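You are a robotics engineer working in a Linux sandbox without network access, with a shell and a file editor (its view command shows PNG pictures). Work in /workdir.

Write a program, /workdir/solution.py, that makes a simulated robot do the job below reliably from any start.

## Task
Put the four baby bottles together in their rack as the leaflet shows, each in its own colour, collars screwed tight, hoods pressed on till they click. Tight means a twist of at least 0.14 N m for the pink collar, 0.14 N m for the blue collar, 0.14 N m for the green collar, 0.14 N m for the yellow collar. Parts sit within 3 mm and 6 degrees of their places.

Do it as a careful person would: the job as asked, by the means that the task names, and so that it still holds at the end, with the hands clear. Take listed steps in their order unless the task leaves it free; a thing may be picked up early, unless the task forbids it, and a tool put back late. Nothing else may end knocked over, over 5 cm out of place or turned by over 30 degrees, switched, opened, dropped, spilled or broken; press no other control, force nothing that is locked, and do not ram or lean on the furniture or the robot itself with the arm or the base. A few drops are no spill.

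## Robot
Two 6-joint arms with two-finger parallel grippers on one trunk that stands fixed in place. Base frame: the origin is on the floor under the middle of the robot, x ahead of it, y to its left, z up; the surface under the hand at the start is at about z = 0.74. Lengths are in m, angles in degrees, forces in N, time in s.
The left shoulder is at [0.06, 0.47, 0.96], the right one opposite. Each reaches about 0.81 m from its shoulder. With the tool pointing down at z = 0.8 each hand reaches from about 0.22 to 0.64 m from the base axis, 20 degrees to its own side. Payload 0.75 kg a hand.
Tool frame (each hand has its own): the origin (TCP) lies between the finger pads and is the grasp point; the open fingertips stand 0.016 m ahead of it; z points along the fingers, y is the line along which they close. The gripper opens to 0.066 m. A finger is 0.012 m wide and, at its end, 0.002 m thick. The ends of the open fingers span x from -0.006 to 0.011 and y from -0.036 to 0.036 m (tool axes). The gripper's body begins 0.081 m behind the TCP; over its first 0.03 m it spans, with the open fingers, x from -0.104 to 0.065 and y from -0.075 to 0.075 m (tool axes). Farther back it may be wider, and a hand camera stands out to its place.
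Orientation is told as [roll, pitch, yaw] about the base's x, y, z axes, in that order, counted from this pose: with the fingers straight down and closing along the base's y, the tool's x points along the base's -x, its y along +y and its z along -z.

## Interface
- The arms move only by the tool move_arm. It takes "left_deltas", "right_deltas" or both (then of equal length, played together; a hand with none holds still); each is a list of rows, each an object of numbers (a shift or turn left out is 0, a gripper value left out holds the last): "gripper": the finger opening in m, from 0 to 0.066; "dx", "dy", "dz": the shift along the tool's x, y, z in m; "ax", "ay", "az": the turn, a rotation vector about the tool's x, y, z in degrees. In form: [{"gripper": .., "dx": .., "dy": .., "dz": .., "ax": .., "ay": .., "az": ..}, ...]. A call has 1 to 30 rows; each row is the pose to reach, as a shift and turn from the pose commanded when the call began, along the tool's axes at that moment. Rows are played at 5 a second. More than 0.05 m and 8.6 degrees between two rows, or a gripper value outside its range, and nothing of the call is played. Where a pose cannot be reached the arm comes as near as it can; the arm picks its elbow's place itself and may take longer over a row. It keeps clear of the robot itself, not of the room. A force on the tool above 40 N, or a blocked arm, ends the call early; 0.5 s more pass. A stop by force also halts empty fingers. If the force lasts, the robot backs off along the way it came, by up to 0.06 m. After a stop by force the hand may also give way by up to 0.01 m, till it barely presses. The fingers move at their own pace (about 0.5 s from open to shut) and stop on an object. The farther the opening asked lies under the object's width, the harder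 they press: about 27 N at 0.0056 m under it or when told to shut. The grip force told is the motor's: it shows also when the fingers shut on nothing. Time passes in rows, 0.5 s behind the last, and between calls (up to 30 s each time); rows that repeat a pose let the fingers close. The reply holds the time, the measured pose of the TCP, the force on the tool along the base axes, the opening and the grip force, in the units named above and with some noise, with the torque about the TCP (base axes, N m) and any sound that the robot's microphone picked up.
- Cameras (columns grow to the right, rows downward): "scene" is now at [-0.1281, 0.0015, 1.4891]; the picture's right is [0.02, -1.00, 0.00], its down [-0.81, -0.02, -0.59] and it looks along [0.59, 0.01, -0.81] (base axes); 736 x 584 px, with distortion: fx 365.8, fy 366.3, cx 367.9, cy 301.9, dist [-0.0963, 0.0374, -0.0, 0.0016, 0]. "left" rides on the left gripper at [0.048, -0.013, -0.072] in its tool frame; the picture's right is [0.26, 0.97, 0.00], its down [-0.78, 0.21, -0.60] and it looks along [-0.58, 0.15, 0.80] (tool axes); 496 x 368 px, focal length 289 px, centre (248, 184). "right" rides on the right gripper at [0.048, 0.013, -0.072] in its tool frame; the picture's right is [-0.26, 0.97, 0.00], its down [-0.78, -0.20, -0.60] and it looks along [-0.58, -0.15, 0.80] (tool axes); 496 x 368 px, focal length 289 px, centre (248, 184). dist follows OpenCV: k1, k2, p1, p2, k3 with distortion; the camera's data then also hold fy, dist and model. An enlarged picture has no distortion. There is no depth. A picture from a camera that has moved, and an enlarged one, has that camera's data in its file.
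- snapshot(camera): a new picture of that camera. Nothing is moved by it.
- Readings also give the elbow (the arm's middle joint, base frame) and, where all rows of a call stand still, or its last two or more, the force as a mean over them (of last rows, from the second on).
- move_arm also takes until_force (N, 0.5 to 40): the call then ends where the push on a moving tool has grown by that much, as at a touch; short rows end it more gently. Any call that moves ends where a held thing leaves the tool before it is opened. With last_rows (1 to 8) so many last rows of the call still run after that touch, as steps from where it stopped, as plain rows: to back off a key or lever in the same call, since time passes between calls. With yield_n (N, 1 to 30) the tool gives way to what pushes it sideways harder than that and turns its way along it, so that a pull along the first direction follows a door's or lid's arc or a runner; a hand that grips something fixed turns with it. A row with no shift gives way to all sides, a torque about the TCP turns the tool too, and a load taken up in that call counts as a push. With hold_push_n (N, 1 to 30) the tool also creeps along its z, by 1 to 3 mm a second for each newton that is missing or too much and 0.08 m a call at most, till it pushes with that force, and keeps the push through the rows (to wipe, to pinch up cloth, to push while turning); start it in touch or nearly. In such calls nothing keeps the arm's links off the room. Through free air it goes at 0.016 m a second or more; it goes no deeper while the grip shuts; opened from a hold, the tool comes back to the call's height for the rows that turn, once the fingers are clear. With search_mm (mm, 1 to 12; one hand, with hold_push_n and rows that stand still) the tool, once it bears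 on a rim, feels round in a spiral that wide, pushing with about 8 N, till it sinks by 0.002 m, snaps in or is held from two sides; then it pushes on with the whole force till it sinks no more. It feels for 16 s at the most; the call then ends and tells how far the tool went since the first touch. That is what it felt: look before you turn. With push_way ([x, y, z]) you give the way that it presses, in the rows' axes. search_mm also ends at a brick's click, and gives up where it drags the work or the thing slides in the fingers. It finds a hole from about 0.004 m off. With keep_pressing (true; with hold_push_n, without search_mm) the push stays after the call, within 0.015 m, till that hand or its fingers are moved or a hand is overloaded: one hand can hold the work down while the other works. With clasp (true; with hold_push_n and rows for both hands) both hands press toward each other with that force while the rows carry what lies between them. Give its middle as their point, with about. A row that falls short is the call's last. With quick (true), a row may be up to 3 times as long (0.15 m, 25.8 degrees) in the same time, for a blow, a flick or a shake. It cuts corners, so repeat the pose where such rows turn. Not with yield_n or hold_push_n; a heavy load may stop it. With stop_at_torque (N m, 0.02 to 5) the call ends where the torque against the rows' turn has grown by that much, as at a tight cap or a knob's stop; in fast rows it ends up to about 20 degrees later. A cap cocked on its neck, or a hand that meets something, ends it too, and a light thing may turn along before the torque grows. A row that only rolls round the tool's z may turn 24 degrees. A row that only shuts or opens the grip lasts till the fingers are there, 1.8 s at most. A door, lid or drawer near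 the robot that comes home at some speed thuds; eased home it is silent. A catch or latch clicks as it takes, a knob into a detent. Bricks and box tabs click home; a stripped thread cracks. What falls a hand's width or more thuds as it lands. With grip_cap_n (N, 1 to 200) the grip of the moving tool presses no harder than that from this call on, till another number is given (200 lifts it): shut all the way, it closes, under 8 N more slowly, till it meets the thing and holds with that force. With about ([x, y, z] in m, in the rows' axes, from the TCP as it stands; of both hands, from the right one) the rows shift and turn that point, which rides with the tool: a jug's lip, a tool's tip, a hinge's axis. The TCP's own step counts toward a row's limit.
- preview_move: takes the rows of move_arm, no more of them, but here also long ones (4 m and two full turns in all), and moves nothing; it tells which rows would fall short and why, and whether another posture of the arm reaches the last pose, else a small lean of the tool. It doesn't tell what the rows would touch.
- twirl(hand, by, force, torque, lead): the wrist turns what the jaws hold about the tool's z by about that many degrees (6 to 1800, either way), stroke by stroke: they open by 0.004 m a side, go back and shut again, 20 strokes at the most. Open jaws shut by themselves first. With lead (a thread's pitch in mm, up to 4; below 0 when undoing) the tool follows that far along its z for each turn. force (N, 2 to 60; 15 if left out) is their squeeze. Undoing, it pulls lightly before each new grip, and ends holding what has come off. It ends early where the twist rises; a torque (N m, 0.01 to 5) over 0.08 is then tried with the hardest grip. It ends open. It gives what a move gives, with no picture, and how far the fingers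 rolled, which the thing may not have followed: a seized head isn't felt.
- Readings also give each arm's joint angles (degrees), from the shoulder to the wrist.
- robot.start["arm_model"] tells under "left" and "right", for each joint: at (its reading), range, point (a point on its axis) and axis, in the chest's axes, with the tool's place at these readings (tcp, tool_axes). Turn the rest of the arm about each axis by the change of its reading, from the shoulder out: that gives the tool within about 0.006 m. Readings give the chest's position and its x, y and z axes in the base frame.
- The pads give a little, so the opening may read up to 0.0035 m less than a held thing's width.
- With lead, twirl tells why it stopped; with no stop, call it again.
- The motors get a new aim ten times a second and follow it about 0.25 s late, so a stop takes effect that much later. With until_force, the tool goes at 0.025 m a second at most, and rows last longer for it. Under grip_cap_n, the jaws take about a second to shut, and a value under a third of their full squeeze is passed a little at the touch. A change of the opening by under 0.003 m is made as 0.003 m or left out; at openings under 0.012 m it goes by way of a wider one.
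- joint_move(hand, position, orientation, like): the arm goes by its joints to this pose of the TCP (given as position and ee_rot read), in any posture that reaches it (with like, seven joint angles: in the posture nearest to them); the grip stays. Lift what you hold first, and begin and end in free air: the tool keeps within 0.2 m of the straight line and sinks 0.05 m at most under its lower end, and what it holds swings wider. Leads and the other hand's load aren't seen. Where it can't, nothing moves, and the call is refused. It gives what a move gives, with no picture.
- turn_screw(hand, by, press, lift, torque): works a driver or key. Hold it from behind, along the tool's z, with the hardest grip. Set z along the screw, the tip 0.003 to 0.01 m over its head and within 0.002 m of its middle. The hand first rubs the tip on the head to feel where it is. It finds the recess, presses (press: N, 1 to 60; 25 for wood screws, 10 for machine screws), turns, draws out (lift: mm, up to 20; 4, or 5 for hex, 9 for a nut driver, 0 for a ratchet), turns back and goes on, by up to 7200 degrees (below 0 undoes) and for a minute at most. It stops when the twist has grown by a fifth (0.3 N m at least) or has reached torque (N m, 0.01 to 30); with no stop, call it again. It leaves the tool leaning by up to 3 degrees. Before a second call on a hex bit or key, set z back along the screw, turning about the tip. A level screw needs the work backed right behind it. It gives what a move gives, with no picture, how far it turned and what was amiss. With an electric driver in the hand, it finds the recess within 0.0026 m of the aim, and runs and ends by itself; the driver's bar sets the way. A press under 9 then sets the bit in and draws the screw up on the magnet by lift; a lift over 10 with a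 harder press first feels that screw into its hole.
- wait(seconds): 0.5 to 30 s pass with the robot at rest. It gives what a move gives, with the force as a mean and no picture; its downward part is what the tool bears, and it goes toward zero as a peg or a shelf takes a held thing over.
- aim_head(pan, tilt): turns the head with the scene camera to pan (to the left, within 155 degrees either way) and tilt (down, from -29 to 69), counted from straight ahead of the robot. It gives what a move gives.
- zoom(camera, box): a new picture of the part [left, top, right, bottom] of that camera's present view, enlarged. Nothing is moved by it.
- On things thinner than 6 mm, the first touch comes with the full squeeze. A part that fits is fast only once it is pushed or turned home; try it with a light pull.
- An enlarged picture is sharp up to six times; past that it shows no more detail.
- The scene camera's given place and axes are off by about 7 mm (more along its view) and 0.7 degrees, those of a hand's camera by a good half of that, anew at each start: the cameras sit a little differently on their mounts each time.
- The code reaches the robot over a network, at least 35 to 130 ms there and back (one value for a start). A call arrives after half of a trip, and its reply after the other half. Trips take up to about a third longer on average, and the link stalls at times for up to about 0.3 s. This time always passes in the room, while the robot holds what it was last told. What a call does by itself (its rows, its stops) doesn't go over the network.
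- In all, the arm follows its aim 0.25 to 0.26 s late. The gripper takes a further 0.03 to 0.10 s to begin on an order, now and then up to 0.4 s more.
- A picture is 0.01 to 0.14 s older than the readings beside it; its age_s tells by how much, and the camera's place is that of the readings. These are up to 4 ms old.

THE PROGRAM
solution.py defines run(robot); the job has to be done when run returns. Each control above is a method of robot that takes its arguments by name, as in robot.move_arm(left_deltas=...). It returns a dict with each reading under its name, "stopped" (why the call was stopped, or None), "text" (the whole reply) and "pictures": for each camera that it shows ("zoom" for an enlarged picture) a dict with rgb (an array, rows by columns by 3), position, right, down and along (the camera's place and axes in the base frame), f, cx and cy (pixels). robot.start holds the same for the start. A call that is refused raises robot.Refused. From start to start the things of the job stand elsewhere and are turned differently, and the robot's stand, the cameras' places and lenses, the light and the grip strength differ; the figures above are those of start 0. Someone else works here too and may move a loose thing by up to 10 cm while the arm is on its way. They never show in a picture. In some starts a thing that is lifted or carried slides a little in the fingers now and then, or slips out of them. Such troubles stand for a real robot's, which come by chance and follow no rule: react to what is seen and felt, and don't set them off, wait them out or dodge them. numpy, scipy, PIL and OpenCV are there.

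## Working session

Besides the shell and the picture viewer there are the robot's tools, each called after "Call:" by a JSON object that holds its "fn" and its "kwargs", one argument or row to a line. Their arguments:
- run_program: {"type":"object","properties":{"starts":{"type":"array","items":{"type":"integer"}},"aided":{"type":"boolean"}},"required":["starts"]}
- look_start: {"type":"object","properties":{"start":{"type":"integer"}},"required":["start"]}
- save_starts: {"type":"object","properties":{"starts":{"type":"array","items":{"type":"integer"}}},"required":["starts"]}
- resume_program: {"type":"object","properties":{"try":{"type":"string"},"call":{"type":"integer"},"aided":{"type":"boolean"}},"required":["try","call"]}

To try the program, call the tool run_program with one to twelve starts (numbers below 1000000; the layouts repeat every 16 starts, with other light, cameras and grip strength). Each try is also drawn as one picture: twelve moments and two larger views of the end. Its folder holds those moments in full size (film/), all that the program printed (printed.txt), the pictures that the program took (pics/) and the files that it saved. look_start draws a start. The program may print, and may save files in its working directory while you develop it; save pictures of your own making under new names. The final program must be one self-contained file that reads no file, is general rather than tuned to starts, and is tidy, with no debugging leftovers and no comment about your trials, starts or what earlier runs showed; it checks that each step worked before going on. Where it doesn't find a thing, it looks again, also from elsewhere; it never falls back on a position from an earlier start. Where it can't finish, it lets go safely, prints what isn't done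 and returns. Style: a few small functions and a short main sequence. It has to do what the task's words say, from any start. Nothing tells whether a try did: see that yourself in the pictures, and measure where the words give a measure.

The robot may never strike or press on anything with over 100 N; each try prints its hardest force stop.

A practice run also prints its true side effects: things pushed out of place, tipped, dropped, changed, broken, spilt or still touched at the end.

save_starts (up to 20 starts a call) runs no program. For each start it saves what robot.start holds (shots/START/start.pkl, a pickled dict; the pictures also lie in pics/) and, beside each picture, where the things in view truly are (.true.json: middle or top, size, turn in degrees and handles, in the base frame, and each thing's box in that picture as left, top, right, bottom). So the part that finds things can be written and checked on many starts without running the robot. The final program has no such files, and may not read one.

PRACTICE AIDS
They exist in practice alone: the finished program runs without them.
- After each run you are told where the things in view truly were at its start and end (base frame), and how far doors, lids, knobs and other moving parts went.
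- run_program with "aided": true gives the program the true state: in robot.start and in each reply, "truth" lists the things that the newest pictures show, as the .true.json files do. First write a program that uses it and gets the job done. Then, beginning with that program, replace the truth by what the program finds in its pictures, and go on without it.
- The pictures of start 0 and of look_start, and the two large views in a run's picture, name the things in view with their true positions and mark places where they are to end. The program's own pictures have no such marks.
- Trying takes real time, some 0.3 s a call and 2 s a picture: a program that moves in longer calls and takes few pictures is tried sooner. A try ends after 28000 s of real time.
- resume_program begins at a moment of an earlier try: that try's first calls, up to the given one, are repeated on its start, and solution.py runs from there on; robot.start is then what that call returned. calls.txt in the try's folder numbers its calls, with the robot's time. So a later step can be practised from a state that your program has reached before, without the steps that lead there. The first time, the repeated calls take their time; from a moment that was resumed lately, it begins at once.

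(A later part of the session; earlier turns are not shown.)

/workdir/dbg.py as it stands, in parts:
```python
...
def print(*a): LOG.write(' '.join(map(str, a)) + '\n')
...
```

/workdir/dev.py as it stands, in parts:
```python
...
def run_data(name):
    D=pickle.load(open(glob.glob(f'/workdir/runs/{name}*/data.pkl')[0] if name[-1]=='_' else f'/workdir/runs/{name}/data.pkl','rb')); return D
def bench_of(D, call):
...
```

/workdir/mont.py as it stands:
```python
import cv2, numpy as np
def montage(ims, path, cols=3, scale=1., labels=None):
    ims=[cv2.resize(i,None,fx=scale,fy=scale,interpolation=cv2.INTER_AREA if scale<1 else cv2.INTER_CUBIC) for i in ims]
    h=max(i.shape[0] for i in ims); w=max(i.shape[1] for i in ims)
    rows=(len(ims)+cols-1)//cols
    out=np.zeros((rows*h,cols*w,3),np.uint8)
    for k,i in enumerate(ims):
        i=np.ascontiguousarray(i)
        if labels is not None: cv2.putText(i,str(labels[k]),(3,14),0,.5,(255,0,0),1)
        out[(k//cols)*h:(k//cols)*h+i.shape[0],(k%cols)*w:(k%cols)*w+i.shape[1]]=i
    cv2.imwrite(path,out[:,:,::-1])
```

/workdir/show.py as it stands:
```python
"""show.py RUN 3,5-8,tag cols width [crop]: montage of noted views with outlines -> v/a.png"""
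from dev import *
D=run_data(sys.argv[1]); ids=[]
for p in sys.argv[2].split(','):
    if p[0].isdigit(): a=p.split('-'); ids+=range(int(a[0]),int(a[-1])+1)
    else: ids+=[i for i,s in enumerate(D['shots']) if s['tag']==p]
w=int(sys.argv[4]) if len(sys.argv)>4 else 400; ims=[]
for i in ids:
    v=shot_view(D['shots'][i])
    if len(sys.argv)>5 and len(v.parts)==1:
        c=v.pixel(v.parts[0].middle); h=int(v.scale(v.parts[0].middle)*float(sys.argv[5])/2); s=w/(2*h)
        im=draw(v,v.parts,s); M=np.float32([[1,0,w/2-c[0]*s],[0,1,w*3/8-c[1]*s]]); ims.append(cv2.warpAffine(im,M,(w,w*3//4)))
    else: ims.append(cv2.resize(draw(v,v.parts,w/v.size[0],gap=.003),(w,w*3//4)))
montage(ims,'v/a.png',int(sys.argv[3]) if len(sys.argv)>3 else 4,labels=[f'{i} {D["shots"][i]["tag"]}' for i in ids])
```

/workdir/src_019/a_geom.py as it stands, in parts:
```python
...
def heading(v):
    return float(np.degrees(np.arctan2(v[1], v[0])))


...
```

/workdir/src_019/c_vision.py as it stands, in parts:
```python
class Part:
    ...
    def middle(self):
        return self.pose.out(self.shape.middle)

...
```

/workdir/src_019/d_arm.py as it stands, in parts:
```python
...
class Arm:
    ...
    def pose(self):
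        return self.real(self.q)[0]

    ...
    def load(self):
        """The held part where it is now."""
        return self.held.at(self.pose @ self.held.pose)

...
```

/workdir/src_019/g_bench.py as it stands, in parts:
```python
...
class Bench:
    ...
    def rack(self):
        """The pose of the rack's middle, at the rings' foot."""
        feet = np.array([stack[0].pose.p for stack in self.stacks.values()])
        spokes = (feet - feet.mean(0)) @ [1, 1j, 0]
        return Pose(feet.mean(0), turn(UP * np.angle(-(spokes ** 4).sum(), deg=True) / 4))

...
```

View /workdir/v/a.png

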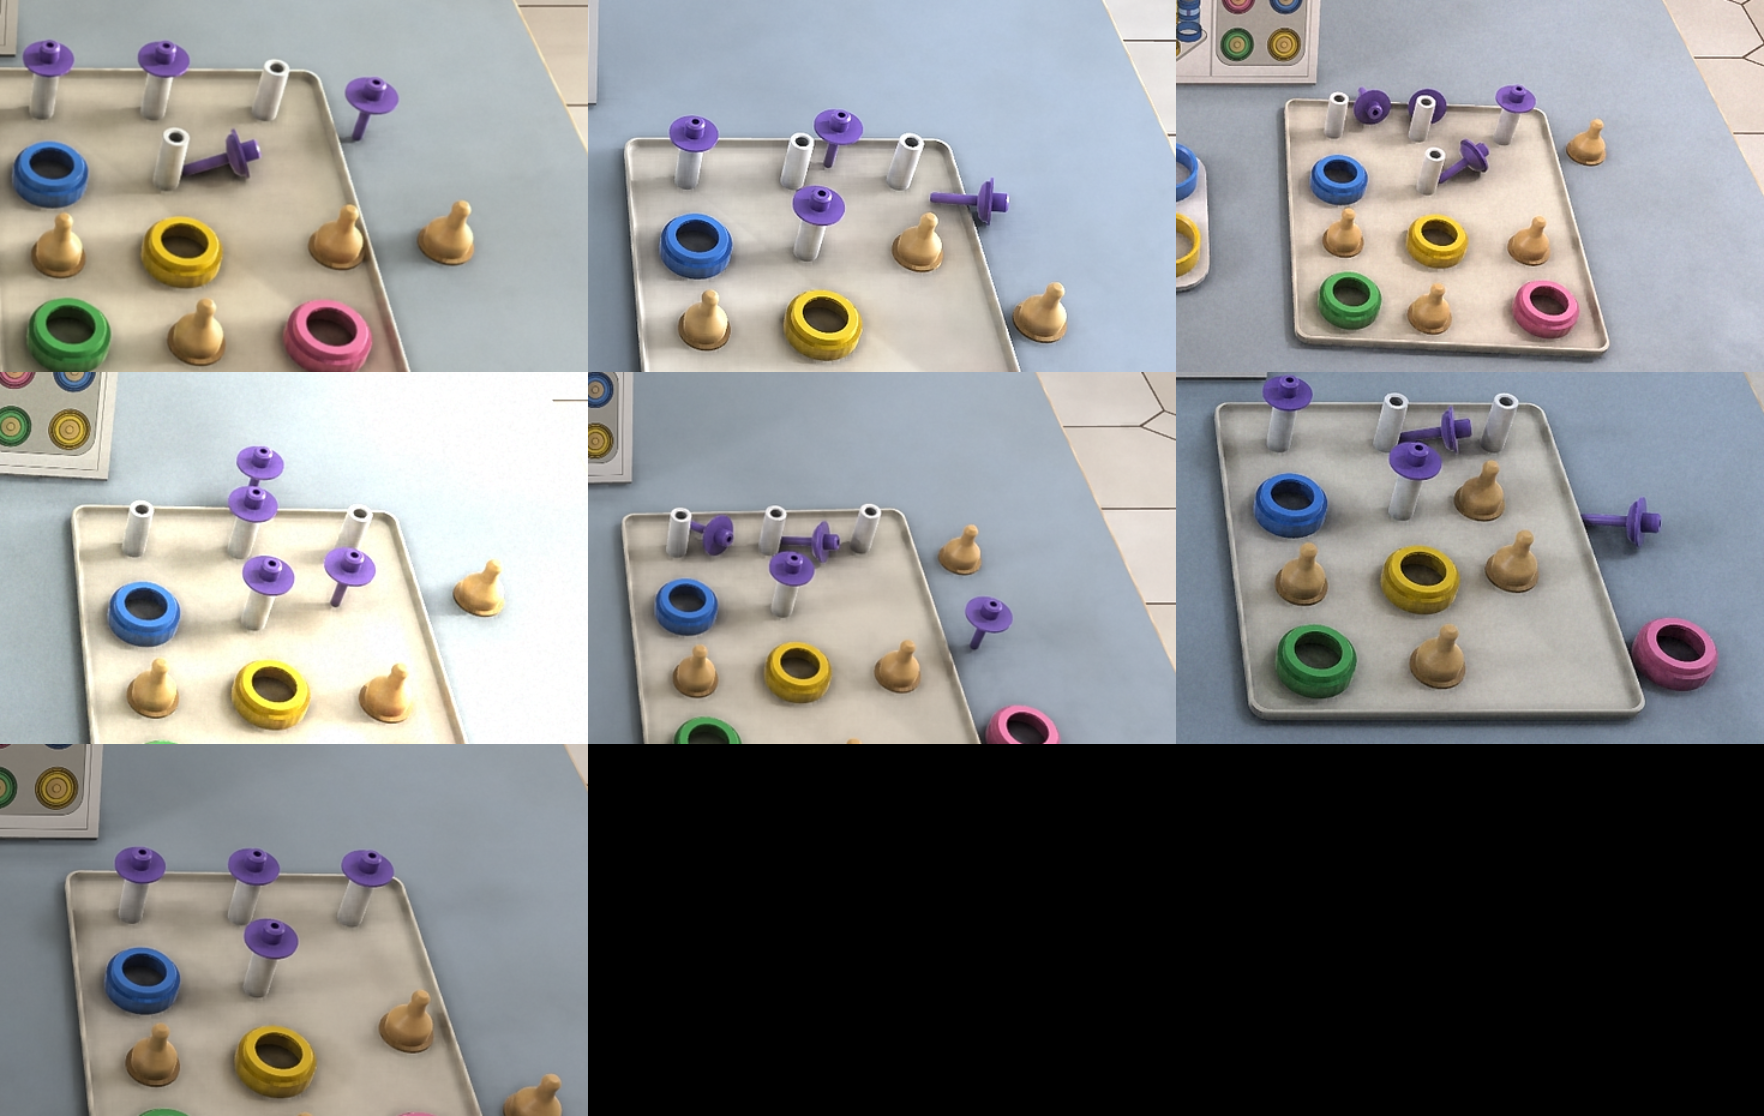

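```bash
cd /workdir && python3 - <<'E'
import json,glob
for n in range(16):
    T=json.load(open(glob.glob(f'shots/{n}/**/*scene*.true.json',recursive=True)[0]))
    T=T if isinstance(T,list) else T['things']
    print(n,[(t['name'],[round(c,3) for c in t['centre']],t['tilt'],t.get('yaw')) for t in T if t['tilt']>5 or 'rack' in t['name']])
E
```

```text
0 [('bottle rack', [0.469, 0.14, 0.754], 0, -74.0)]
1 [('bottle rack', [0.549, -0.005, 0.754], 0, -88.0), ('vent tube', [0.692, -0.234, 0.752], 70, -142.0)]
2 [('bottle rack', [0.441, -0.019, 0.754], 0, -97.0)]
3 [('bottle rack', [0.479, 0.006, 0.754], 0, -84.0)]
4 [('bottle rack', [0.441, 0.097, 0.754], 0, -87.0), ('vent tube', [0.544, -0.352, 0.755], 79, 173.0)]
5 [('bottle rack', [0.563, 0.028, 0.754], 0, -91.0), ('vent tube', [0.709, -0.224, 0.757], 72, 132.0), ('vent tube', [0.71, -0.283, 0.756], 70, -91.0), ('vent tube', [0.62, -0.3, 0.756], 70, -91.0)]
6 [('bottle rack', [0.496, 0.051, 0.754], 0, -94.0)]
7 [('bottle rack', [0.457, 0.019, 0.754], 0, -92.0)]
8 [('bottle rack', [0.497, 0.114, 0.754], 0, -98.0), ('vent tube', [0.588, -0.16, 0.756], 70, -61.0), ('vent tube', [0.574, -0.249, 0.756], 70, 131.0)]
9 [('bottle rack', [0.443, -0.042, 0.754], 0, -101.0), ('vent tube', [0.538, -0.385, 0.756], 70, 169.0)]
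10 [('bottle rack', [0.482, -0.039, 0.754], 0, 79.0)]
11 [('bottle rack', [0.583, 0.099, 0.754], 0, -72.0), ('vent tube', [0.613, -0.26, 0.756], 70, -7.0)]
12 [('bottle rack', [0.606, 0.048, 0.754], 0, -74.0), ('vent tube', [0.584, -0.428, 0.752], 70, -166.0), ('vent tube', [0.673, -0.308, 0.756], 70, 175.0)]
13 [('bottle rack', [0.399, 0.092, 0.754], 0, -108.0)]
14 [('bottle rack', [0.537, 0.048, 0.754], 0, 86.0)]
15 [('bottle rack', [0.506, 0.032, 0.754], 0, -101.0)]
```

```bash
cd /workdir && sed -n '/== vent/,$p' runs/019_start5/log.txt | cut -c1-210 | head -90; grep -n "meeting\|offered" runs/01[789]_*/log.txt runs/01[78]*/printed.txt | cut -c1-230 | head -30
```

```text
== vent t=302 call 217 cpu 44
308s c219 #64 examine vent (0 0.751 1.00 1.00) (0 0.751 1.00 1.00) (0 0.750 0.99 0.72) (72 0.752 0.53 0.59) [3.2 -0.5 -3.2]  | T d=[3.5 -0.4 -3.2] tilt 0
308s c219  plan vent right 1.5 20 0.0144 yellow 
311s c222 #65 last vent 1 [-0.081 -0.215 -0.342] 0.0281  | T d=[3.4 -0.6 -3.6] tilt 0
313s c224  at  [-0.014 -0.850 -0.465] [3.0 -0.8 2.4] 
317s c227 #66 hold vent 0.97 [0.336 -0.215 0.966] 0.97 [0.497 -0.195 1.191] [0.067 -0.669 -0.000] 0.0137  | T d=[4.0 -0.7 -2.9] tilt 0
321s c229 #67 hold vent 0.94 [-0.142 -0.200 0.230] 0.96 [-0.109 -0.305 0.294] [-0.458 -0.176 0.000] 0.0137  | T d=[2.4 -2.1 0.5] tilt 1
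321s c229 #68 locate yellow bottle ['r', 'b', 'r', 'b', 'r', 'b'] [1.5 -2.6 0.6 -1.5] 0.82 [0.098 -0.878 0.342]  | T d=[3.0 -0.2 0.9] tilt 0
325s c232  above  [-0.2 -0.0 49.2] 
329s c235 #69 down vent [-0.181 -0.153 0.272] [0.9 2.5 7.6]  | T d=[2.6 -1.4 0.1] tilt 0
333s c240 #70 seat vent 0.92 1.02 [0.758 -0.525 -0.677] 0.5  | T d=[2.5 -1.8 -0.8] tilt 0
== vent t=333 call 240 cpu 47
338s c242 #71 examine vent (71 0.744 0.95 1.00) (0 0.751 0.31 0.38) (0 0.743 0.33 0.46) (71 0.744 0.95 1.00) [-0.5 0.8 -1.9]  | T d=[4.6 1.4 -2.4] tilt 70
338s c242  plan vent right 27.6 17 0.037 None 
347s c245 #72 examine vent (70 0.743 0.78 0.94) (70 0.744 0.79 0.94) [-0.998 0.155 0.084]  | T d=[3.6 1.5 -2.4] tilt 70
347s c245  plan vent right 27.6 18 0.037 None 
350s c249 #73 last vent 0.84 [-0.189 0.211 0.406] 0.0507  | T d=[3.4 1.8 -1.9] tilt 70
352s c251  at  [0.555 -0.515 -0.737] [-8.9 -1.5 2.4] 
356s c254 #74 hold vent 1 [-1.5 -0.8 -0.5] 1 [-2.2 -0.9 -0.8] [-0.833 0.095 0.000] 0.0359  | T d=[1.9 1.2 -1.5] tilt 70
356s c254  meeting vent 20.4 [45.5 17.1 85.6 57.0 45.6 -71.1] [45.1 11.6 92.7 48.2 46.1 -75.2] 
362s c256 #75 hold vent 0.86 [0.486 -0.262 -0.111] 0.96 [2.9 -0.6 -0.5] [-1.0 -4.6 0.0] 0.0359  | T d=[2.9 -5.2 0.4] tilt 21
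368s c259 #76 offered vent 1 [-2.8 1.9 -1.3] [-0.533 -0.871 0.269]  | T d=[-0.7 -2.6 -1.7] tilt 21
370s c261 #77 offered vent 0.94 [-3.2 6.5 -0.5] [3.5 -0.1 0.1]  | T d=[-0.689 0.055 -0.297] tilt 21
372s c264 #78 last vent 0.77 [0.268 -0.551 0.095] 0.0281  | T d=[-0.369 -0.513 -0.196] tilt 21
373s c265  at  [0.428 -0.073 -0.263] [1.0 -0.8 2.6] 
384s c271 #79 hold vent 0.78 [0.120 0.233 -0.944] 0.92 [3.1 0.5 -0.4] [0.4 -3.7 -0.0] 0.0133  | T d=[-0.5 -0.4 -1.3] tilt 21
387s c273 #80 hold vent 0.95 [0.392 0.351 -0.495] 0.94 [0.604 0.489 -0.814] [0.573 0.263 0.000] 0.0133  | T d=[0.599 -0.638 0.399] tilt 1
387s c273 #81 locate pink bottle ['b', 'r', 'v', 'r', 'b', 'r', 'b'] [0.190 -0.134 -0.496 -0.042] 0.8 [-0.139 -0.838 -0.105]  | T d=[2.1 0.4 -0.6] tilt 0
390s c274  above  [-0.3 0.5 48.4] 
394s c277 #82 down vent [-0.5 -1.8 1.7] [-0.5 -1.0 8.2]  | T d=[1.8 -0.4 0.5] tilt 0
398s c282 #83 seat vent 0.86 0.96 [-0.0 -2.1 -0.3] 1.8  | T d=[1.8 -0.5 -1.5] tilt 0
== vent t=398 call 282 cpu 50
409s c285 #84 examine vent (70 0.744 0.82 0.99) (0 0.754 0.30 0.41) (0 0.744 0.30 0.46) (70 0.744 0.80 0.99) [-0.8 2.2 -2.2]  | T d=[5.3 1.4 -2.7] tilt 70
409s c285  plan vent right 92.6 29 0.037 None 
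413s c289 #85 last vent 0.78 [-0.061 0.202 0.926] 0.0507  | T d=[5.2 1.6 -1.8] tilt 70
417s c294  at  [1.1 0.1 1.7] [13.9 3.9 -1.2] 
421s c297 #86 hold vent 0.8 [0.586 -0.160 -1.084] 0.77 [1.195 -0.164 -1.188] [0.1 -2.2 0.0] 0.0363  | T d=[5.2 0.6 -2.4] tilt 70
421s c297  meeting vent 25.3 [54.7 18.5 73.9 12.2 53.7 -25.3] [56.0 18.1 71.0 0.6 64.2 54.4] 
426s c299 #87 hold vent 0.84 [0.459 0.002 -0.616] 0.88 [1.4 -0.0 -0.6] [0.0 -2.0 -0.0] 0.0359  | T d=[3.9 -2.7 -0.9] tilt 26
432s c302 #88 offered vent 0.74 [-6.7 8.6 4.2] [8.6 1.7 1.8]  | T d=[-3.0 3.0 4.4] tilt 27
   ! move_arm [] stopped in row 3 (left hand): the force on the tool passed its limit at 40 N (the readings are from after the stop) (hand on the other arm); the commanded pose is now the measured one
433s c304 #89 offered vent 0.5 [-7.5 10.7 2.7] [9.2 -0.3 3.2]  | T d=[-3.5 3.2 2.6] tilt 27
   ! move_arm [] stopped in row 3 (left hand): the force on the tool passed its limit at 40 N (the readings are from after the stop) (hand on the other arm); the commanded pose is now the measured one
436s c307 #90 last vent 0 [0.000 0.000 0.000] 0.0281 
Trouble: the vent is no longer there.
448s c315 #93 survey  13 of 13 7 
== vent t=448 call 315 cpu 53
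448s c315  meeting vent 25.8 [54.7 18.6 73.5 11.9 54.2 -25.1] [56.6 10.6 86.0 0.4 44.3 25.2] 
454s c317 #94 hold vent 0.74 [0.407 0.151 0.141] 0.89 [4.3 -0.1 -0.3] [-0.1 -4.9 -0.0] 0.0359  | T d=[3.1 -3.5 0.4] tilt 24
460s c320 #95 offered vent 0.7 [-5.2 11.0 6.1] [4.8 -3.1 4.8]  | T d=[-3.6 6.4 5.5] tilt 25
   ! move_arm [] stopped in row 4 (left hand): the force on the tool passed its limit at 40 N (the readings are from after the stop) (hand on the other arm); the commanded pose is now the measured one
462s c322 #96 offered vent 0.49 [-2.7 10.7 -0.1] [8.3 -5.4 7.3]  | T d=[-1.5 4.1 -0.6] tilt 25
464s c325 #97 last vent 0 [0.000 0.000 0.000] 0.0259  | T d=[-14.5 21.1 6.4] tilt 26
Trouble: the vent is no longer there.
490s c338 #100 survey  14 of 14 7 
== vent t=490 call 338 cpu 56
499s c340 #101 examine vent (64 0.739 0.81 0.85) (0 0.754 0.33 0.40) (0 0.743 0.33 0.44) (64 0.739 0.81 0.81) [-3.1 -1.9 -3.7]  | T d=[5.3 1.1 -3.3] tilt 65
499s c340  plan vent right 100.9 39 0.037 None 
507s c343 #102 examine vent (65 0.738 0.80 0.98) (0 0.753 0.21 0.41) (0 0.738 0.38 0.53) (65 0.739 0.79 0.88) [-1.2 0.1 -1.6]  | T d=[4.1 1.2 -4.9] tilt 65
507s c343  plan vent right 106.2 39 0.037 None 
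511s c347 #103 last vent 0.83 [0.551 0.305 0.506] 0.0507  | T d=[4.6 1.5 -4.4] tilt 65
515s c351  at  [3.9 -1.4 6.8] [5.4 -1.0 9.3] 
Trouble: the fingers shut to 0.0237 m, not well on the vent.
528s c361 #106 survey  14 of 14 7 
== vent t=528 call 361 cpu 59
536s c363 #107 examine vent (64 0.740 0.87 0.58) (0 0.753 0.25 0.32) (0 0.743 0.28 0.39) (64 0.740 0.87 0.91) [1.8 0.3 -3.7]  | T d=[5.8 0.1 -3.3] tilt 65
536s c363  plan vent right 101.4 39 0.037 None 
544s c366 #108 examine vent (66 0.738 0.89 1.00) (0 0.753 0.18 0.42) (0 0.738 0.42 0.54) (66 0.739 0.89 0.92) [-1.2 0.3 -2.3]  | T d=[4.6 0.4 -5.6] tilt 65
544s c366  plan vent right 97.2 26 0.037 None 
552s c369 #109 examine vent (62 0.738 0.87 1.00) (0 0.754 0.28 0.40) (0 0.743 0.28 0.40) (62 0.739 0.90 0.87) [1.8 0.1 1.9]  | T d=[6.4 0.5 -3.7] tilt 65
552s c369  plan vent right 104.2 39 0.037 None 
556s c373 #110 last vent 0.73 [-0.940 0.098 0.132] 0.0507  | T d=[5.5 0.6 -3.5] tilt 65
560s c377  at  [2.5 0.0 5.2] [6.8 1.0 9.5] 
563s c380 #111 hold vent 0.85 [-1.3 -0.5 -1.7] 0.89 [-1.5 -0.6 -1.7] [-0.651 -0.805 0.000] 0.0359  | T d=[5.8 -0.0 -2.8] tilt 65
563s c380  meeting vent 24.6 [54.5 18.9 73.1 13.1 53.8 -25.1] [56.0 18.1 71.0 0.6 64.2 54.4] 
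569s c382 #112 hold vent 0.81 [-0.227 -0.092 -0.142] 0.83 [-0.106 -0.166 -0.143] [-0.418 -0.816 -0.000] 0.0359  | T d=[3.7 -3.2 0.6] tilt 30
574s c385 #113 offered vent 0.26 [-16.7 19.4 7.1] [-0.5 -2.7 5.8]  | T d=[-16.4 16.6 7.3] tilt 31
   ! move_arm [] stopped in row 4 (left hand): the force on the tool passed its limit at 42 N (the readings are from after the stop) (hand on the other arm); the commanded pose is now the measured one
576s c387 #114 offered vent 0.58 [-8.6 3.3 8.4] [-5.5 3.0 4.0]  | T d=[-5.2 2.5 6.7] tilt 32
578s c390 #115 last vent 0.19 [2.2 -4.2 1.6] 0.0285  | T d=[-11.0 8.3 13.2] tilt 33
Trouble: the vent is no longer there.
Trouble: there is no place to set the vent down.
593s c401 #118 survey  13 of 13 7 
== vent t=593 call 401 cpu 63
593s c401  meeting vent 24.5 [54.5 19.2 72.7 13.1 54.3 -24.9] [56.0 18.1 71.0 0.6 64.2 54.4] 
600s c403 #119 hold vent 0.87 [-0.091 -0.055 -0.008] 0.87 [0.120 -0.095 -0.015] [-0.187 -0.559 -0.000] 0.0359  | T d=[2.8 -3.6 -0.0] tilt 31
   ! move_arm [] stopped in row 4 (right hand): the force on the tool passed its limit at 40 N (the readings are from after the stop) (hand on the other arm); the commanded pose is now the measured one
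606s c406 #120 offered vent 0.19 [-18.7 26.9 2.9] [-0.8 -4.5 6.5] 
607s c408 #121 offered vent 0.14 [-38.1 29.2 3.1] [-0.5 -3.7 5.9] 
Trouble: the left hand does not make out the vent.
runs/018_start10/log.txt:129:408s c314  meeting vent 17.5 [42.7 24.6 75.6 57.3 64.1 103.6] [47.1 11.0 87.3 33.2 49.5 -38.2] 
runs/018_start10/log.txt:131:418s c319 #104 offered vent 0.9 [1.7 -5.3 -2.4] [-2.5 -1.9 0.9]  | T d=[7.8 -3.8 -2.1] tilt 25
runs/018_start10/log.txt:132:420s c321 #105 offered vent 0.87 [-0.4 -2.5 -1.6] [-0.566 0.001 0.003]  | T d=[6.8 -1.7 -0.8] tilt 25
runs/018_start5/log.txt:108:273s c201  meeting vent 29.5 [52.4 13.4 87.4 28.8 35.0 -38.6] [42.8 14.7 88.6 49.2 56.0 90.7] 
runs/018_start5/log.txt:110:284s c206 #88 offered vent 0.93 [0.483 0.997 -1.121] [0.621 -0.631 0.227]  | T d=[3.6 -4.7 -0.8] tilt 24
runs/018_start5/log.txt:111:285s c208 #89 offered vent 0.94 [1.018 0.001 -0.148] [-0.846 -1.253 0.485]  | T d=[3.8 -5.0 -0.1] tilt 24
runs/019_start12/log.txt:105:351s c237  meeting yellow bottle 1 [47.8 19.3 88.3 61.3 40.5 -80.1] [41.3 1.8 103.6 51.9 40.5 -14.3] 
runs/019_start12/log.txt:107:361s c242 #72 offered yellow bottle 0.86 [0.8 1.1 -1.6] [-1.224 -0.634 -0.854]  | T d=[0.497 0.832 0.122] tilt 49
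runs/019_start12/log.txt:108:363s c244 #73 offered yellow bottle 0.77 [0.682 1.053 -0.950] [-0.774 -0.659 -0.870]  | T d=[0.310 0.513 0.476] tilt 49
runs/019_start12/log.txt:149:488s c348  meeting vent 15.2 [45.4 28.7 63.5 41.6 71.7 119.1] [47.8 11.4 87.0 31.6 47.7 -40.4] 
runs/019_start12/log.txt:151:501s c353 #102 offered vent 0.92 [1.7 -3.6 -2.0] [0.846 -0.810 0.411]  | T d=[1.1 -3.1 -2.4] tilt 24
runs/019_start12/log.txt:152:503s c355 #103 offered vent 0.92 [2.0 -2.8 -1.8] [0.997 -1.076 0.537]  | T d=[1.3 -2.4 -2.1] tilt 24
runs/019_start12/log.txt:167:559s c398  meeting vent 16.9 [40.7 21.4 82.1 60.4 62.7 94.1] [54.4 20.9 65.9 9.9 65.1 -22.3] 
runs/019_start12/log.txt:169:572s c403 #114 offered vent 0.96 [2.3 0.7 -1.5] [2.8 -1.0 0.0]  | T d=[1.0 0.2 -1.5] tilt 2
runs/019_start12/log.txt:170:573s c405 #115 offered vent 0.95 [2.5 0.5 -1.5] [2.5 -1.0 0.0]  | T d=[1.2 0.1 -1.6] tilt 2
runs/019_start5/log.txt:107:356s c254  meeting vent 20.4 [45.5 17.1 85.6 57.0 45.6 -71.1] [45.1 11.6 92.7 48.2 46.1 -75.2] 
runs/019_start5/log.txt:109:368s c259 #76 offered vent 1 [-2.8 1.9 -1.3] [-0.533 -0.871 0.269]  | T d=[-0.7 -2.6 -1.7] tilt 21
runs/019_start5/log.txt:110:370s c261 #77 offered vent 0.94 [-3.2 6.5 -0.5] [3.5 -0.1 0.1]  | T d=[-0.689 0.055 -0.297] tilt 21
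runs/019_start5/log.txt:125:421s c297  meeting vent 25.3 [54.7 18.5 73.9 12.2 53.7 -25.3] [56.0 18.1 71.0 0.6 64.2 54.4] 
runs/019_start5/log.txt:127:432s c302 #88 offered vent 0.74 [-6.7 8.6 4.2] [8.6 1.7 1.8]  | T d=[-3.0 3.0 4.4] tilt 27
runs/019_start5/log.txt:129:433s c304 #89 offered vent 0.5 [-7.5 10.7 2.7] [9.2 -0.3 3.2]  | T d=[-3.5 3.2 2.6] tilt 27
runs/019_start5/log.txt:135:448s c315  meeting vent 25.8 [54.7 18.6 73.5 11.9 54.2 -25.1] [56.6 10.6 86.0 0.4 44.3 25.2] 
runs/019_start5/log.txt:137:460s c320 #95 offered vent 0.7 [-5.2 11.0 6.1] [4.8 -3.1 4.8]  | T d=[-3.6 6.4 5.5] tilt 25
runs/019_start5/log.txt:139:462s c322 #96 offered vent 0.49 [-2.7 10.7 -0.1] [8.3 -5.4 7.3]  | T d=[-1.5 4.1 -0.6] tilt 25
runs/019_start5/log.txt:162:563s c380  meeting vent 24.6 [54.5 18.9 73.1 13.1 53.8 -25.1] [56.0 18.1 71.0 0.6 64.2 54.4] 
runs/019_start5/log.txt:164:574s c385 #113 offered vent 0.26 [-16.7 19.4 7.1] [-0.5 -2.7 5.8]  | T d=[-16.4 16.6 7.3] tilt 31
runs/019_start5/log.txt:166:576s c387 #114 offered vent 0.58 [-8.6 3.3 8.4] [-5.5 3.0 4.0]  | T d=[-5.2 2.5 6.7] tilt 32
runs/019_start5/log.txt:172:593s c401  meeting vent 24.5 [54.5 19.2 72.7 13.1 54.3 -24.9] [56.0 18.1 71.0 0.6 64.2 54.4] 
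runs/019_start5/log.txt:175:606s c406 #120 offered vent 0.19 [-18.7 26.9 2.9] [-0.8 -4.5 6.5] 
runs/019_start5/log.txt:176:607s c408 #121 offered vent 0.14 [-38.1 29.2 3.1] [-0.5 -3.7 5.9] 
```

```bash
cd /workdir && python3 show.py 019_start5 61,63,84,85,101,103,109,110 4 480; python3 - <<'E'
import sys; sys.path.insert(0,'/workdir')
from dev import *
D=run_data('019_start5'); b=bench_of(D,282)
print(b.edge, b.rack.p)
for p in b.loose+b.holders:
    if p.kind in('vent','holder'): print(p,p.middle.round(3),round(p.pose.lean),round(heading(p.pose.axis)))
E
```

```text
0.3684473863396252 [0.46 0.01 0.75]
vent [ 0.71 -0.22  0.76] 70 180
vent [ 0.72 -0.28  0.76] 70 165
None holder [ 0.68 -0.18  0.77] 0 0
None holder [ 0.67 -0.27  0.77] 0 0
None holder [ 0.6  -0.26  0.77] 0 0
None holder [ 0.68 -0.18  0.77] 0 0
None holder [ 0.67 -0.27  0.77] 0 0
None holder [ 0.6  -0.26  0.77] 0 0
None holder [ 0.67 -0.35  0.77] 0 0
```

View /workdir/v/a.png

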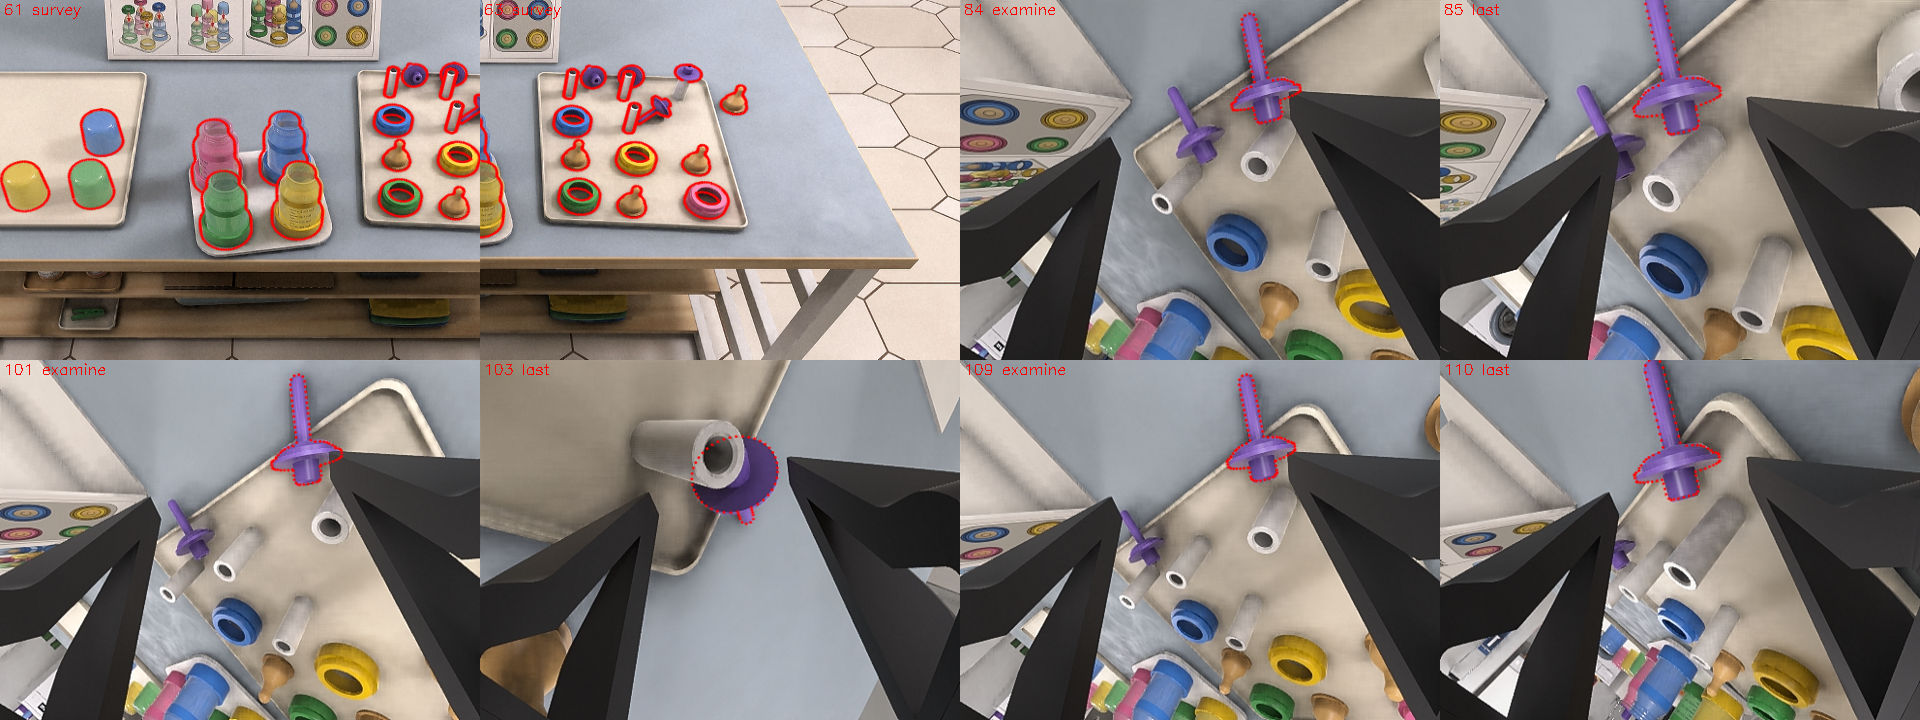

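```bash
cd /workdir && sed -n 360,420p runs/019_start12/log.txt | cut -c1-220; grep -n "stopped" runs/019_start13/log.txt | cut -c1-250; sed -n 975,1000p runs/019_start12/calls.txt | cut -c1-250
```

```text
1299s c921  strokes pink collar left 15 100 
1311s c931  ledge  [-0.6 1.3 2.4] 0.0469 [-3.3 1.3 10.7] 
1315s c934  turn  1 12 [-2.0 2.0 1.9] 0.04 [3.6 -5.3 10.9] 0.0469 None 
1318s c935  turn  9 12 [-0.3 1.8 1.9] 0.03 [-8.7 7.6 15.0] 0.0468 None 
1319s c936  turn  17 12 [1.0 1.9 2.1] 0.02 [-4.7 4.2 16.6] 0.0468 None 
1319s c936  stroke  100 6.5 -0.02 
1334s c947  ledge  [0.1 0.7 2.6] 0.0447 [2.1 -1.5 12.7] 
1339s c950  turn  1 12 [-1.8 0.8 2.6] -0.01 [9.4 -9.3 10.5] 0.0447 None 
1342s c951  turn  9 12 [-0.9 -0.3 2.3] -0.02 [-7.7 4.9 14.8] 0.0447 None 
1343s c952  turn  17 12 [-0.7 -0.4 2.6] -0 [-9.3 7.4 14.8] 0.0447 None 
1343s c952  stroke  200 5.8 0 
1358s c964  ledge  [-0.2 -1.3 2.4] 0.0469 [-8.7 9.1 8.0] 
1362s c967  turn  1 12 [-1.3 0.6 1.8] -0.09 [8.4 -7.6 11.6] 0.0469 None 
1364s c968  turn  9 12 [0.2 0.5 1.5] -0.12 [-9.6 8.2 14.9] 0.0469 None 
1366s c969  turn  17 12 [-0.0 0.5 1.9] -0.06 [-9.8 7.9 14.4] 0.0469 None 
1366s c969  stroke  300 4.1 0.06 
1382s c981  ledge  [0.4 1.4 2.3] 0.0466 [9.0 -10.6 15.5] 
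1386s c984  turn  1 24 [-2.7 2.5 3.0] -0.1 [8.5 -9.0 18.3] 0.0435 None 
1388s c985  turn  9 24 [-1.7 0.6 2.5] 0.05 [-6.4 5.4 21.9] 0.0435 None 
1390s c986  turn  17 24 [-1.8 -0.2 2.4] 0.06 [-7.6 5.8 22.5] 0.0435 None 
1390s c986  stroke  400 3.5 -0.06 
1405s c998  ledge  [0.5 0.2 2.8] 0.0444 [-6.4 7.1 8.5] 
   ! move_arm [] stopped in row 1 (left hand): the force on the tool passed its limit at 40 N (the readings are from after the stop); the commanded pose is now the measured one
1409s c1001  turn  1 24 [-1.8 1.6 3.0] -0.04 [9.3 -9.9 14.6] 0.0442 None 
1412s c1002  turn  9 24 [-1.1 -1.0 2.4] 0.06 [-7.0 5.2 18.8] 0.0442 None 
1413s c1003  turn  17 24 [-2.0 -1.6 2.4] -0.03 [-7.7 7.0 18.5] 0.0442 None 
1413s c1003  stroke  500 2.3 0.03 
1429s c1015  ledge  [0.5 -1.4 2.6] 0.0468 [4.4 -7.4 14.6] 
1433s c1018  turn  1 24 [-2.2 1.9 1.8] -0.17 [6.3 -8.7 20.5] 0.0466 None 
1436s c1019  turn  9 24 [0.7 2.5 1.7] -0.16 [-10.9 8.5 25.0] 0.0466 None 
1438s c1020  turn  17 24 [1.8 2.3 1.8] -0.2 [-9.7 8.8 23.8] 0.0466 None 
1438s c1020  stroke  600 1.7 0.2 
1451s c1029  ledge  [0.6 0.0 1.7] 0.0466 [-3.6 4.1 9.8] 
   ! move_arm [] stopped in row 8 (left hand): the torque grew by the amount asked; the commanded pose is now the measured one
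1456s c1032  turn  1 24 [-1.5 2.7 3.4] -0.03 [-6.1 7.6 -2.9] 0.0465 stopped in row 8 (left hand): the torque grew by the amount asked; the commanded pose is now the measured one 
1456s c1032  stroke  640 3.4 0.03 
1467s c1041  ledge  [1.1 0.5 1.8] 0.0468 [6.3 -4.6 11.1] 
   ! move_arm [] stopped in row 1 (left hand): the force on the tool passed its limit at 40 N (the readings are from after the stop); the commanded pose is now the measured one
1472s c1044  turn  1 24 [-0.6 0.6 2.6] -0.24 [11.3 -11.7 15.1] 0.0435 None 
1476s c1045  turn  9 24 [-0.2 -0.7 2.2] -0.1 [-5.7 4.3 18.5] 0.0435 None 
1477s c1046  turn  17 24 [-0.5 -1.9 1.9] -0.15 [-7.2 4.8 19.6] 0.0435 None 
1477s c1046  stroke  740 1.8 0.15 
1492s c1056  ledge  [1.0 -0.3 2.1] 0.0445 [-4.4 3.8 9.2] 
1497s c1059  turn  1 24 [0.6 -0.4 10.3] 0.03 [10.1 -10.8 -1.4] 0.0445 None 
1499s c1060  turn  9 24 [1.3 -1.4 11.9] -0.05 [-9.9 9.6 -1.9] 0.0445 None 
1501s c1061  turn  17 24 [1.2 -3.1 11.9] -0.06 [-12.3 9.1 -2.3] 0.0445 None 
1501s c1061  stroke  840 11.9 0.06 
1518s c1073  ledge  [-0.1 1.0 -3.6] 0 [-2.7 2.8 1.4] 
1526s c1080  ledge  [-1.9 0.9 -10.1] 0 [-6.5 6.8 0.0] 
1535s c1089  ledge  [-1.6 2.3 -9.2] 0 [-5.3 6.3 0.8] 
Trouble: the fingers do not find the collar's step.
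1544s c1097 #190 survey  4 of 4 7 
== collar t=1544 call 1097 cpu 102
1550s c1099 #191 locate pink collar ['r', 'c', 'r', 'c'] [3.0 -1.8 -0.4 -2.1] 0 [0.000 0.000 0.000] 
1550s c1099  strokes pink collar left 15 100 
1562s c1109  ledge  [-1.6 0.8 -11.3] 0 [-4.4 5.1 0.4] 
1570s c1118  ledge  [-1.8 2.7 -8.1] 0 [2.8 -3.2 3.2] 
1578s c1124  ledge  [-0.9 2.0 -10.5] 0 [2.7 -3.3 0.7] 
Trouble: the fingers do not find the collar's step.
1587s c1132 #194 survey  4 of 4 7 
== collar t=1587 call 1132 cpu 104
203:   ! move_arm [] stopped in row 1 (right hand): the force on the tool passed its limit at 40 N (the readings are from after the stop); the commanded pose is now the measured one
975 1375.3 s move_arm
976 1376.3 s move_arm
977 1377.3 s move_arm
978 1378.1 s move_arm
979 1379.3 s move_arm
980 1380.2 s move_arm
981 1381.7 s move_arm
982 1382.5 s move_arm
983 1383.4 s move_arm
984 1385.8 s move_arm
985 1388.0 s move_arm
986 1389.5 s move_arm
987 1390.7 s move_arm
988 1391.7 s move_arm
989 1392.7 s move_arm
990 1397.1 s move_arm
991 1398.1 s move_arm
992 1398.9 s move_arm
993 1399.7 s move_arm
994 1400.5 s move_arm
995 1401.4 s move_arm
996 1402.4 s move_arm
997 1403.3 s move_arm
998 1404.8 s move_arm
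999 1405.6 s move_arm
1000 1406.9 s move_arm
```

```bash
cd /workdir && cat t20.py; cat show.py; cat t15.py | head -40
```

```text
from dev import *
RUNS=['019_start5','019_start10','019_start12','019_start13','018_start0','018_start5','018_start10','018_start13']
OUT={}
for run in RUNS:
    D=run_data(run); b=bench_of(D,min(D['states'])); rig=b.rig; S=D['shots']
    cal=[i for i,s in enumerate(S) if s['tag']=='cal']; marks=[unplain(p) for p in S[cal[-1]]['parts']]
    seen=[]
    for i in [0,1,2]+cal:
        v=shot_view(S[i]); arm=v.side and getattr(rig,v.side)
        v.pose=arm.real(v.q)[0]@arm.eye() if arm else rig.eye()
        found=[]
        for k,m in enumerate(marks):
            if v.shows(v.pixel(m.middle),5):
                others=[o for o in marks if o is not m]
                sh,score=seek(v,[m],.008,others); p,share,info=fit([v],m.shifted(sh),[10,10,10,.01,.01],others)
                if score>.45 and share>.55: found.append((k,v.pose.into(p.middle),v.pose.R.T@np.linalg.inv(info[:3,:3])@v.pose.R,share))
        seen.append((v.side,v.q,v.f,found))
    tips={}
    for arm in rig.arms:
        lens,c,px=fingertips(arm,[shot_view(S[i]) for i in cal if S[i]['side']==arm.side]); tips[arm.side]=(lens.f,lens.centre,c,px)
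    tests=[]
    for s in S:
        if s['tag'] in('last','seat','examine') and len(s['parts'])==1 and s['side'] and s['q'] is not None:
            p=unplain(s['parts'][0]); T=[t for t in s['truth'] if p.kind in t['name'] and norm(np.array(t['centre'])-p.middle)<.02 and t['tilt']<3]
            if T and p.pose.lean<5: tests.append((s['side'],s['q'],Pose(s['p'],s['R']).into(p.middle),np.array(T[0]['centre']),p.kind,s['tag']))
    OUT[run]=dict(start={k:v for k,v in D['start'].items()},head=D['head'],marks=[(m.kind,m.colour,m.pose.p,m.pose.R) for m in marks],seen=seen,tips=tips,tests=tests,truth=S[0]['truth'])
    print(run,len(marks),sum(len(s[3]) for s in seen),len(tests),flush=True)
pickle.dump(OUT,open('calib.pkl','wb'))
"""show.py RUN 3,5-8,tag cols width [crop]: montage of noted views with outlines -> v/a.png"""
from dev import *
D=run_data(sys.argv[1]); ids=[]
for p in sys.argv[2].split(','):
    if p[0].isdigit(): a=p.split('-'); ids+=range(int(a[0]),int(a[-1])+1)
    else: ids+=[i for i,s in enumerate(D['shots']) if s['tag']==p]
w=int(sys.argv[4]) if len(sys.argv)>4 else 400; ims=[]
for i in ids:
    v=shot_view(D['shots'][i])
    if len(sys.argv)>5 and len(v.parts)==1:
        c=v.pixel(v.parts[0].middle); h=int(v.scale(v.parts[0].middle)*float(sys.argv[5])/2); s=w/(2*h)
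        im=draw(v,v.parts,s); M=np.float32([[1,0,w/2-c[0]*s],[0,1,w*3/8-c[1]*s]]); ims.append(cv2.warpAffine(im,M,(w,w*3//4)))
    else: ims.append(cv2.resize(draw(v,v.parts,w/v.size[0],gap=.003),(w,w*3//4)))
montage(ims,'v/a.png',int(sys.argv[3]) if len(sys.argv)>3 else 4,labels=[f'{i} {D["shots"][i]["tag"]}' for i in ids])
from dev import *
import time
# offline: survey, fingertips, locate, on run 018
D=run_data('018_start13'); b=bench_of(D,490); V=[shot_view(D['shots'][i]) for i in (154,155,156)]
known=sum(b.stacks.values(),[]); wanted=list(ALL_PARTS)
for p in known: wanted.remove((p.kind,p.colour))
print([(str(p),p.middle,round(p.pose.lean)) for p in find_parts(V,wanted,known,b.span) if p.kind=='teat'])
for run in ('018_start0','018_start5','018_start13','018_start10'):
    D=run_data(run); b=bench_of(D,min(D['states']))
    for arm in b.rig.arms:
        lens,c,px=fingertips(arm,[shot_view(s) for s in D['shots'] if s['tag']=='cal' and s['side']==arm.side])
        from scipy.optimize import least_squares
        r=least_squares(lambda d:(lens.pixel(c+d/1000)-px).ravel(),np.zeros(3)); print(run,arm.side,r.x,r.fun)
D=run_data('018_start10'); calls=sorted(D['states'])
import re
for line in open('runs/018_start10/log.txt'):
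    m=re.match(r'\d+s c(\d+) #(\d+) locate (.*)',line)
    if m and int(m[2]) in (64,75,83,91,117,141):
        c=max(k for k in calls if k<int(m[1])); b=bench_of(D,c); b.place_rack(b.rack); v=shot_view(D['shots'][int(m[2])]); held=shot_view(D['shots'][int(m[2])-1]).parts
        col=min(b.stacks,key=lambda k:norm((b.stacks[k][0].middle-v.parts[0].middle)[:2])); t=time.time(); locate(b,v,col,held)
        T=min(v.truth,key=lambda t:norm(np.array(t['centre'])-v.parts[0].middle)); print((b.stacks[col][-1].middle-T['centre'])*1000,'was',(v.parts[0].middle-T['centre'])*1000,round(time.time()-t,1))
```

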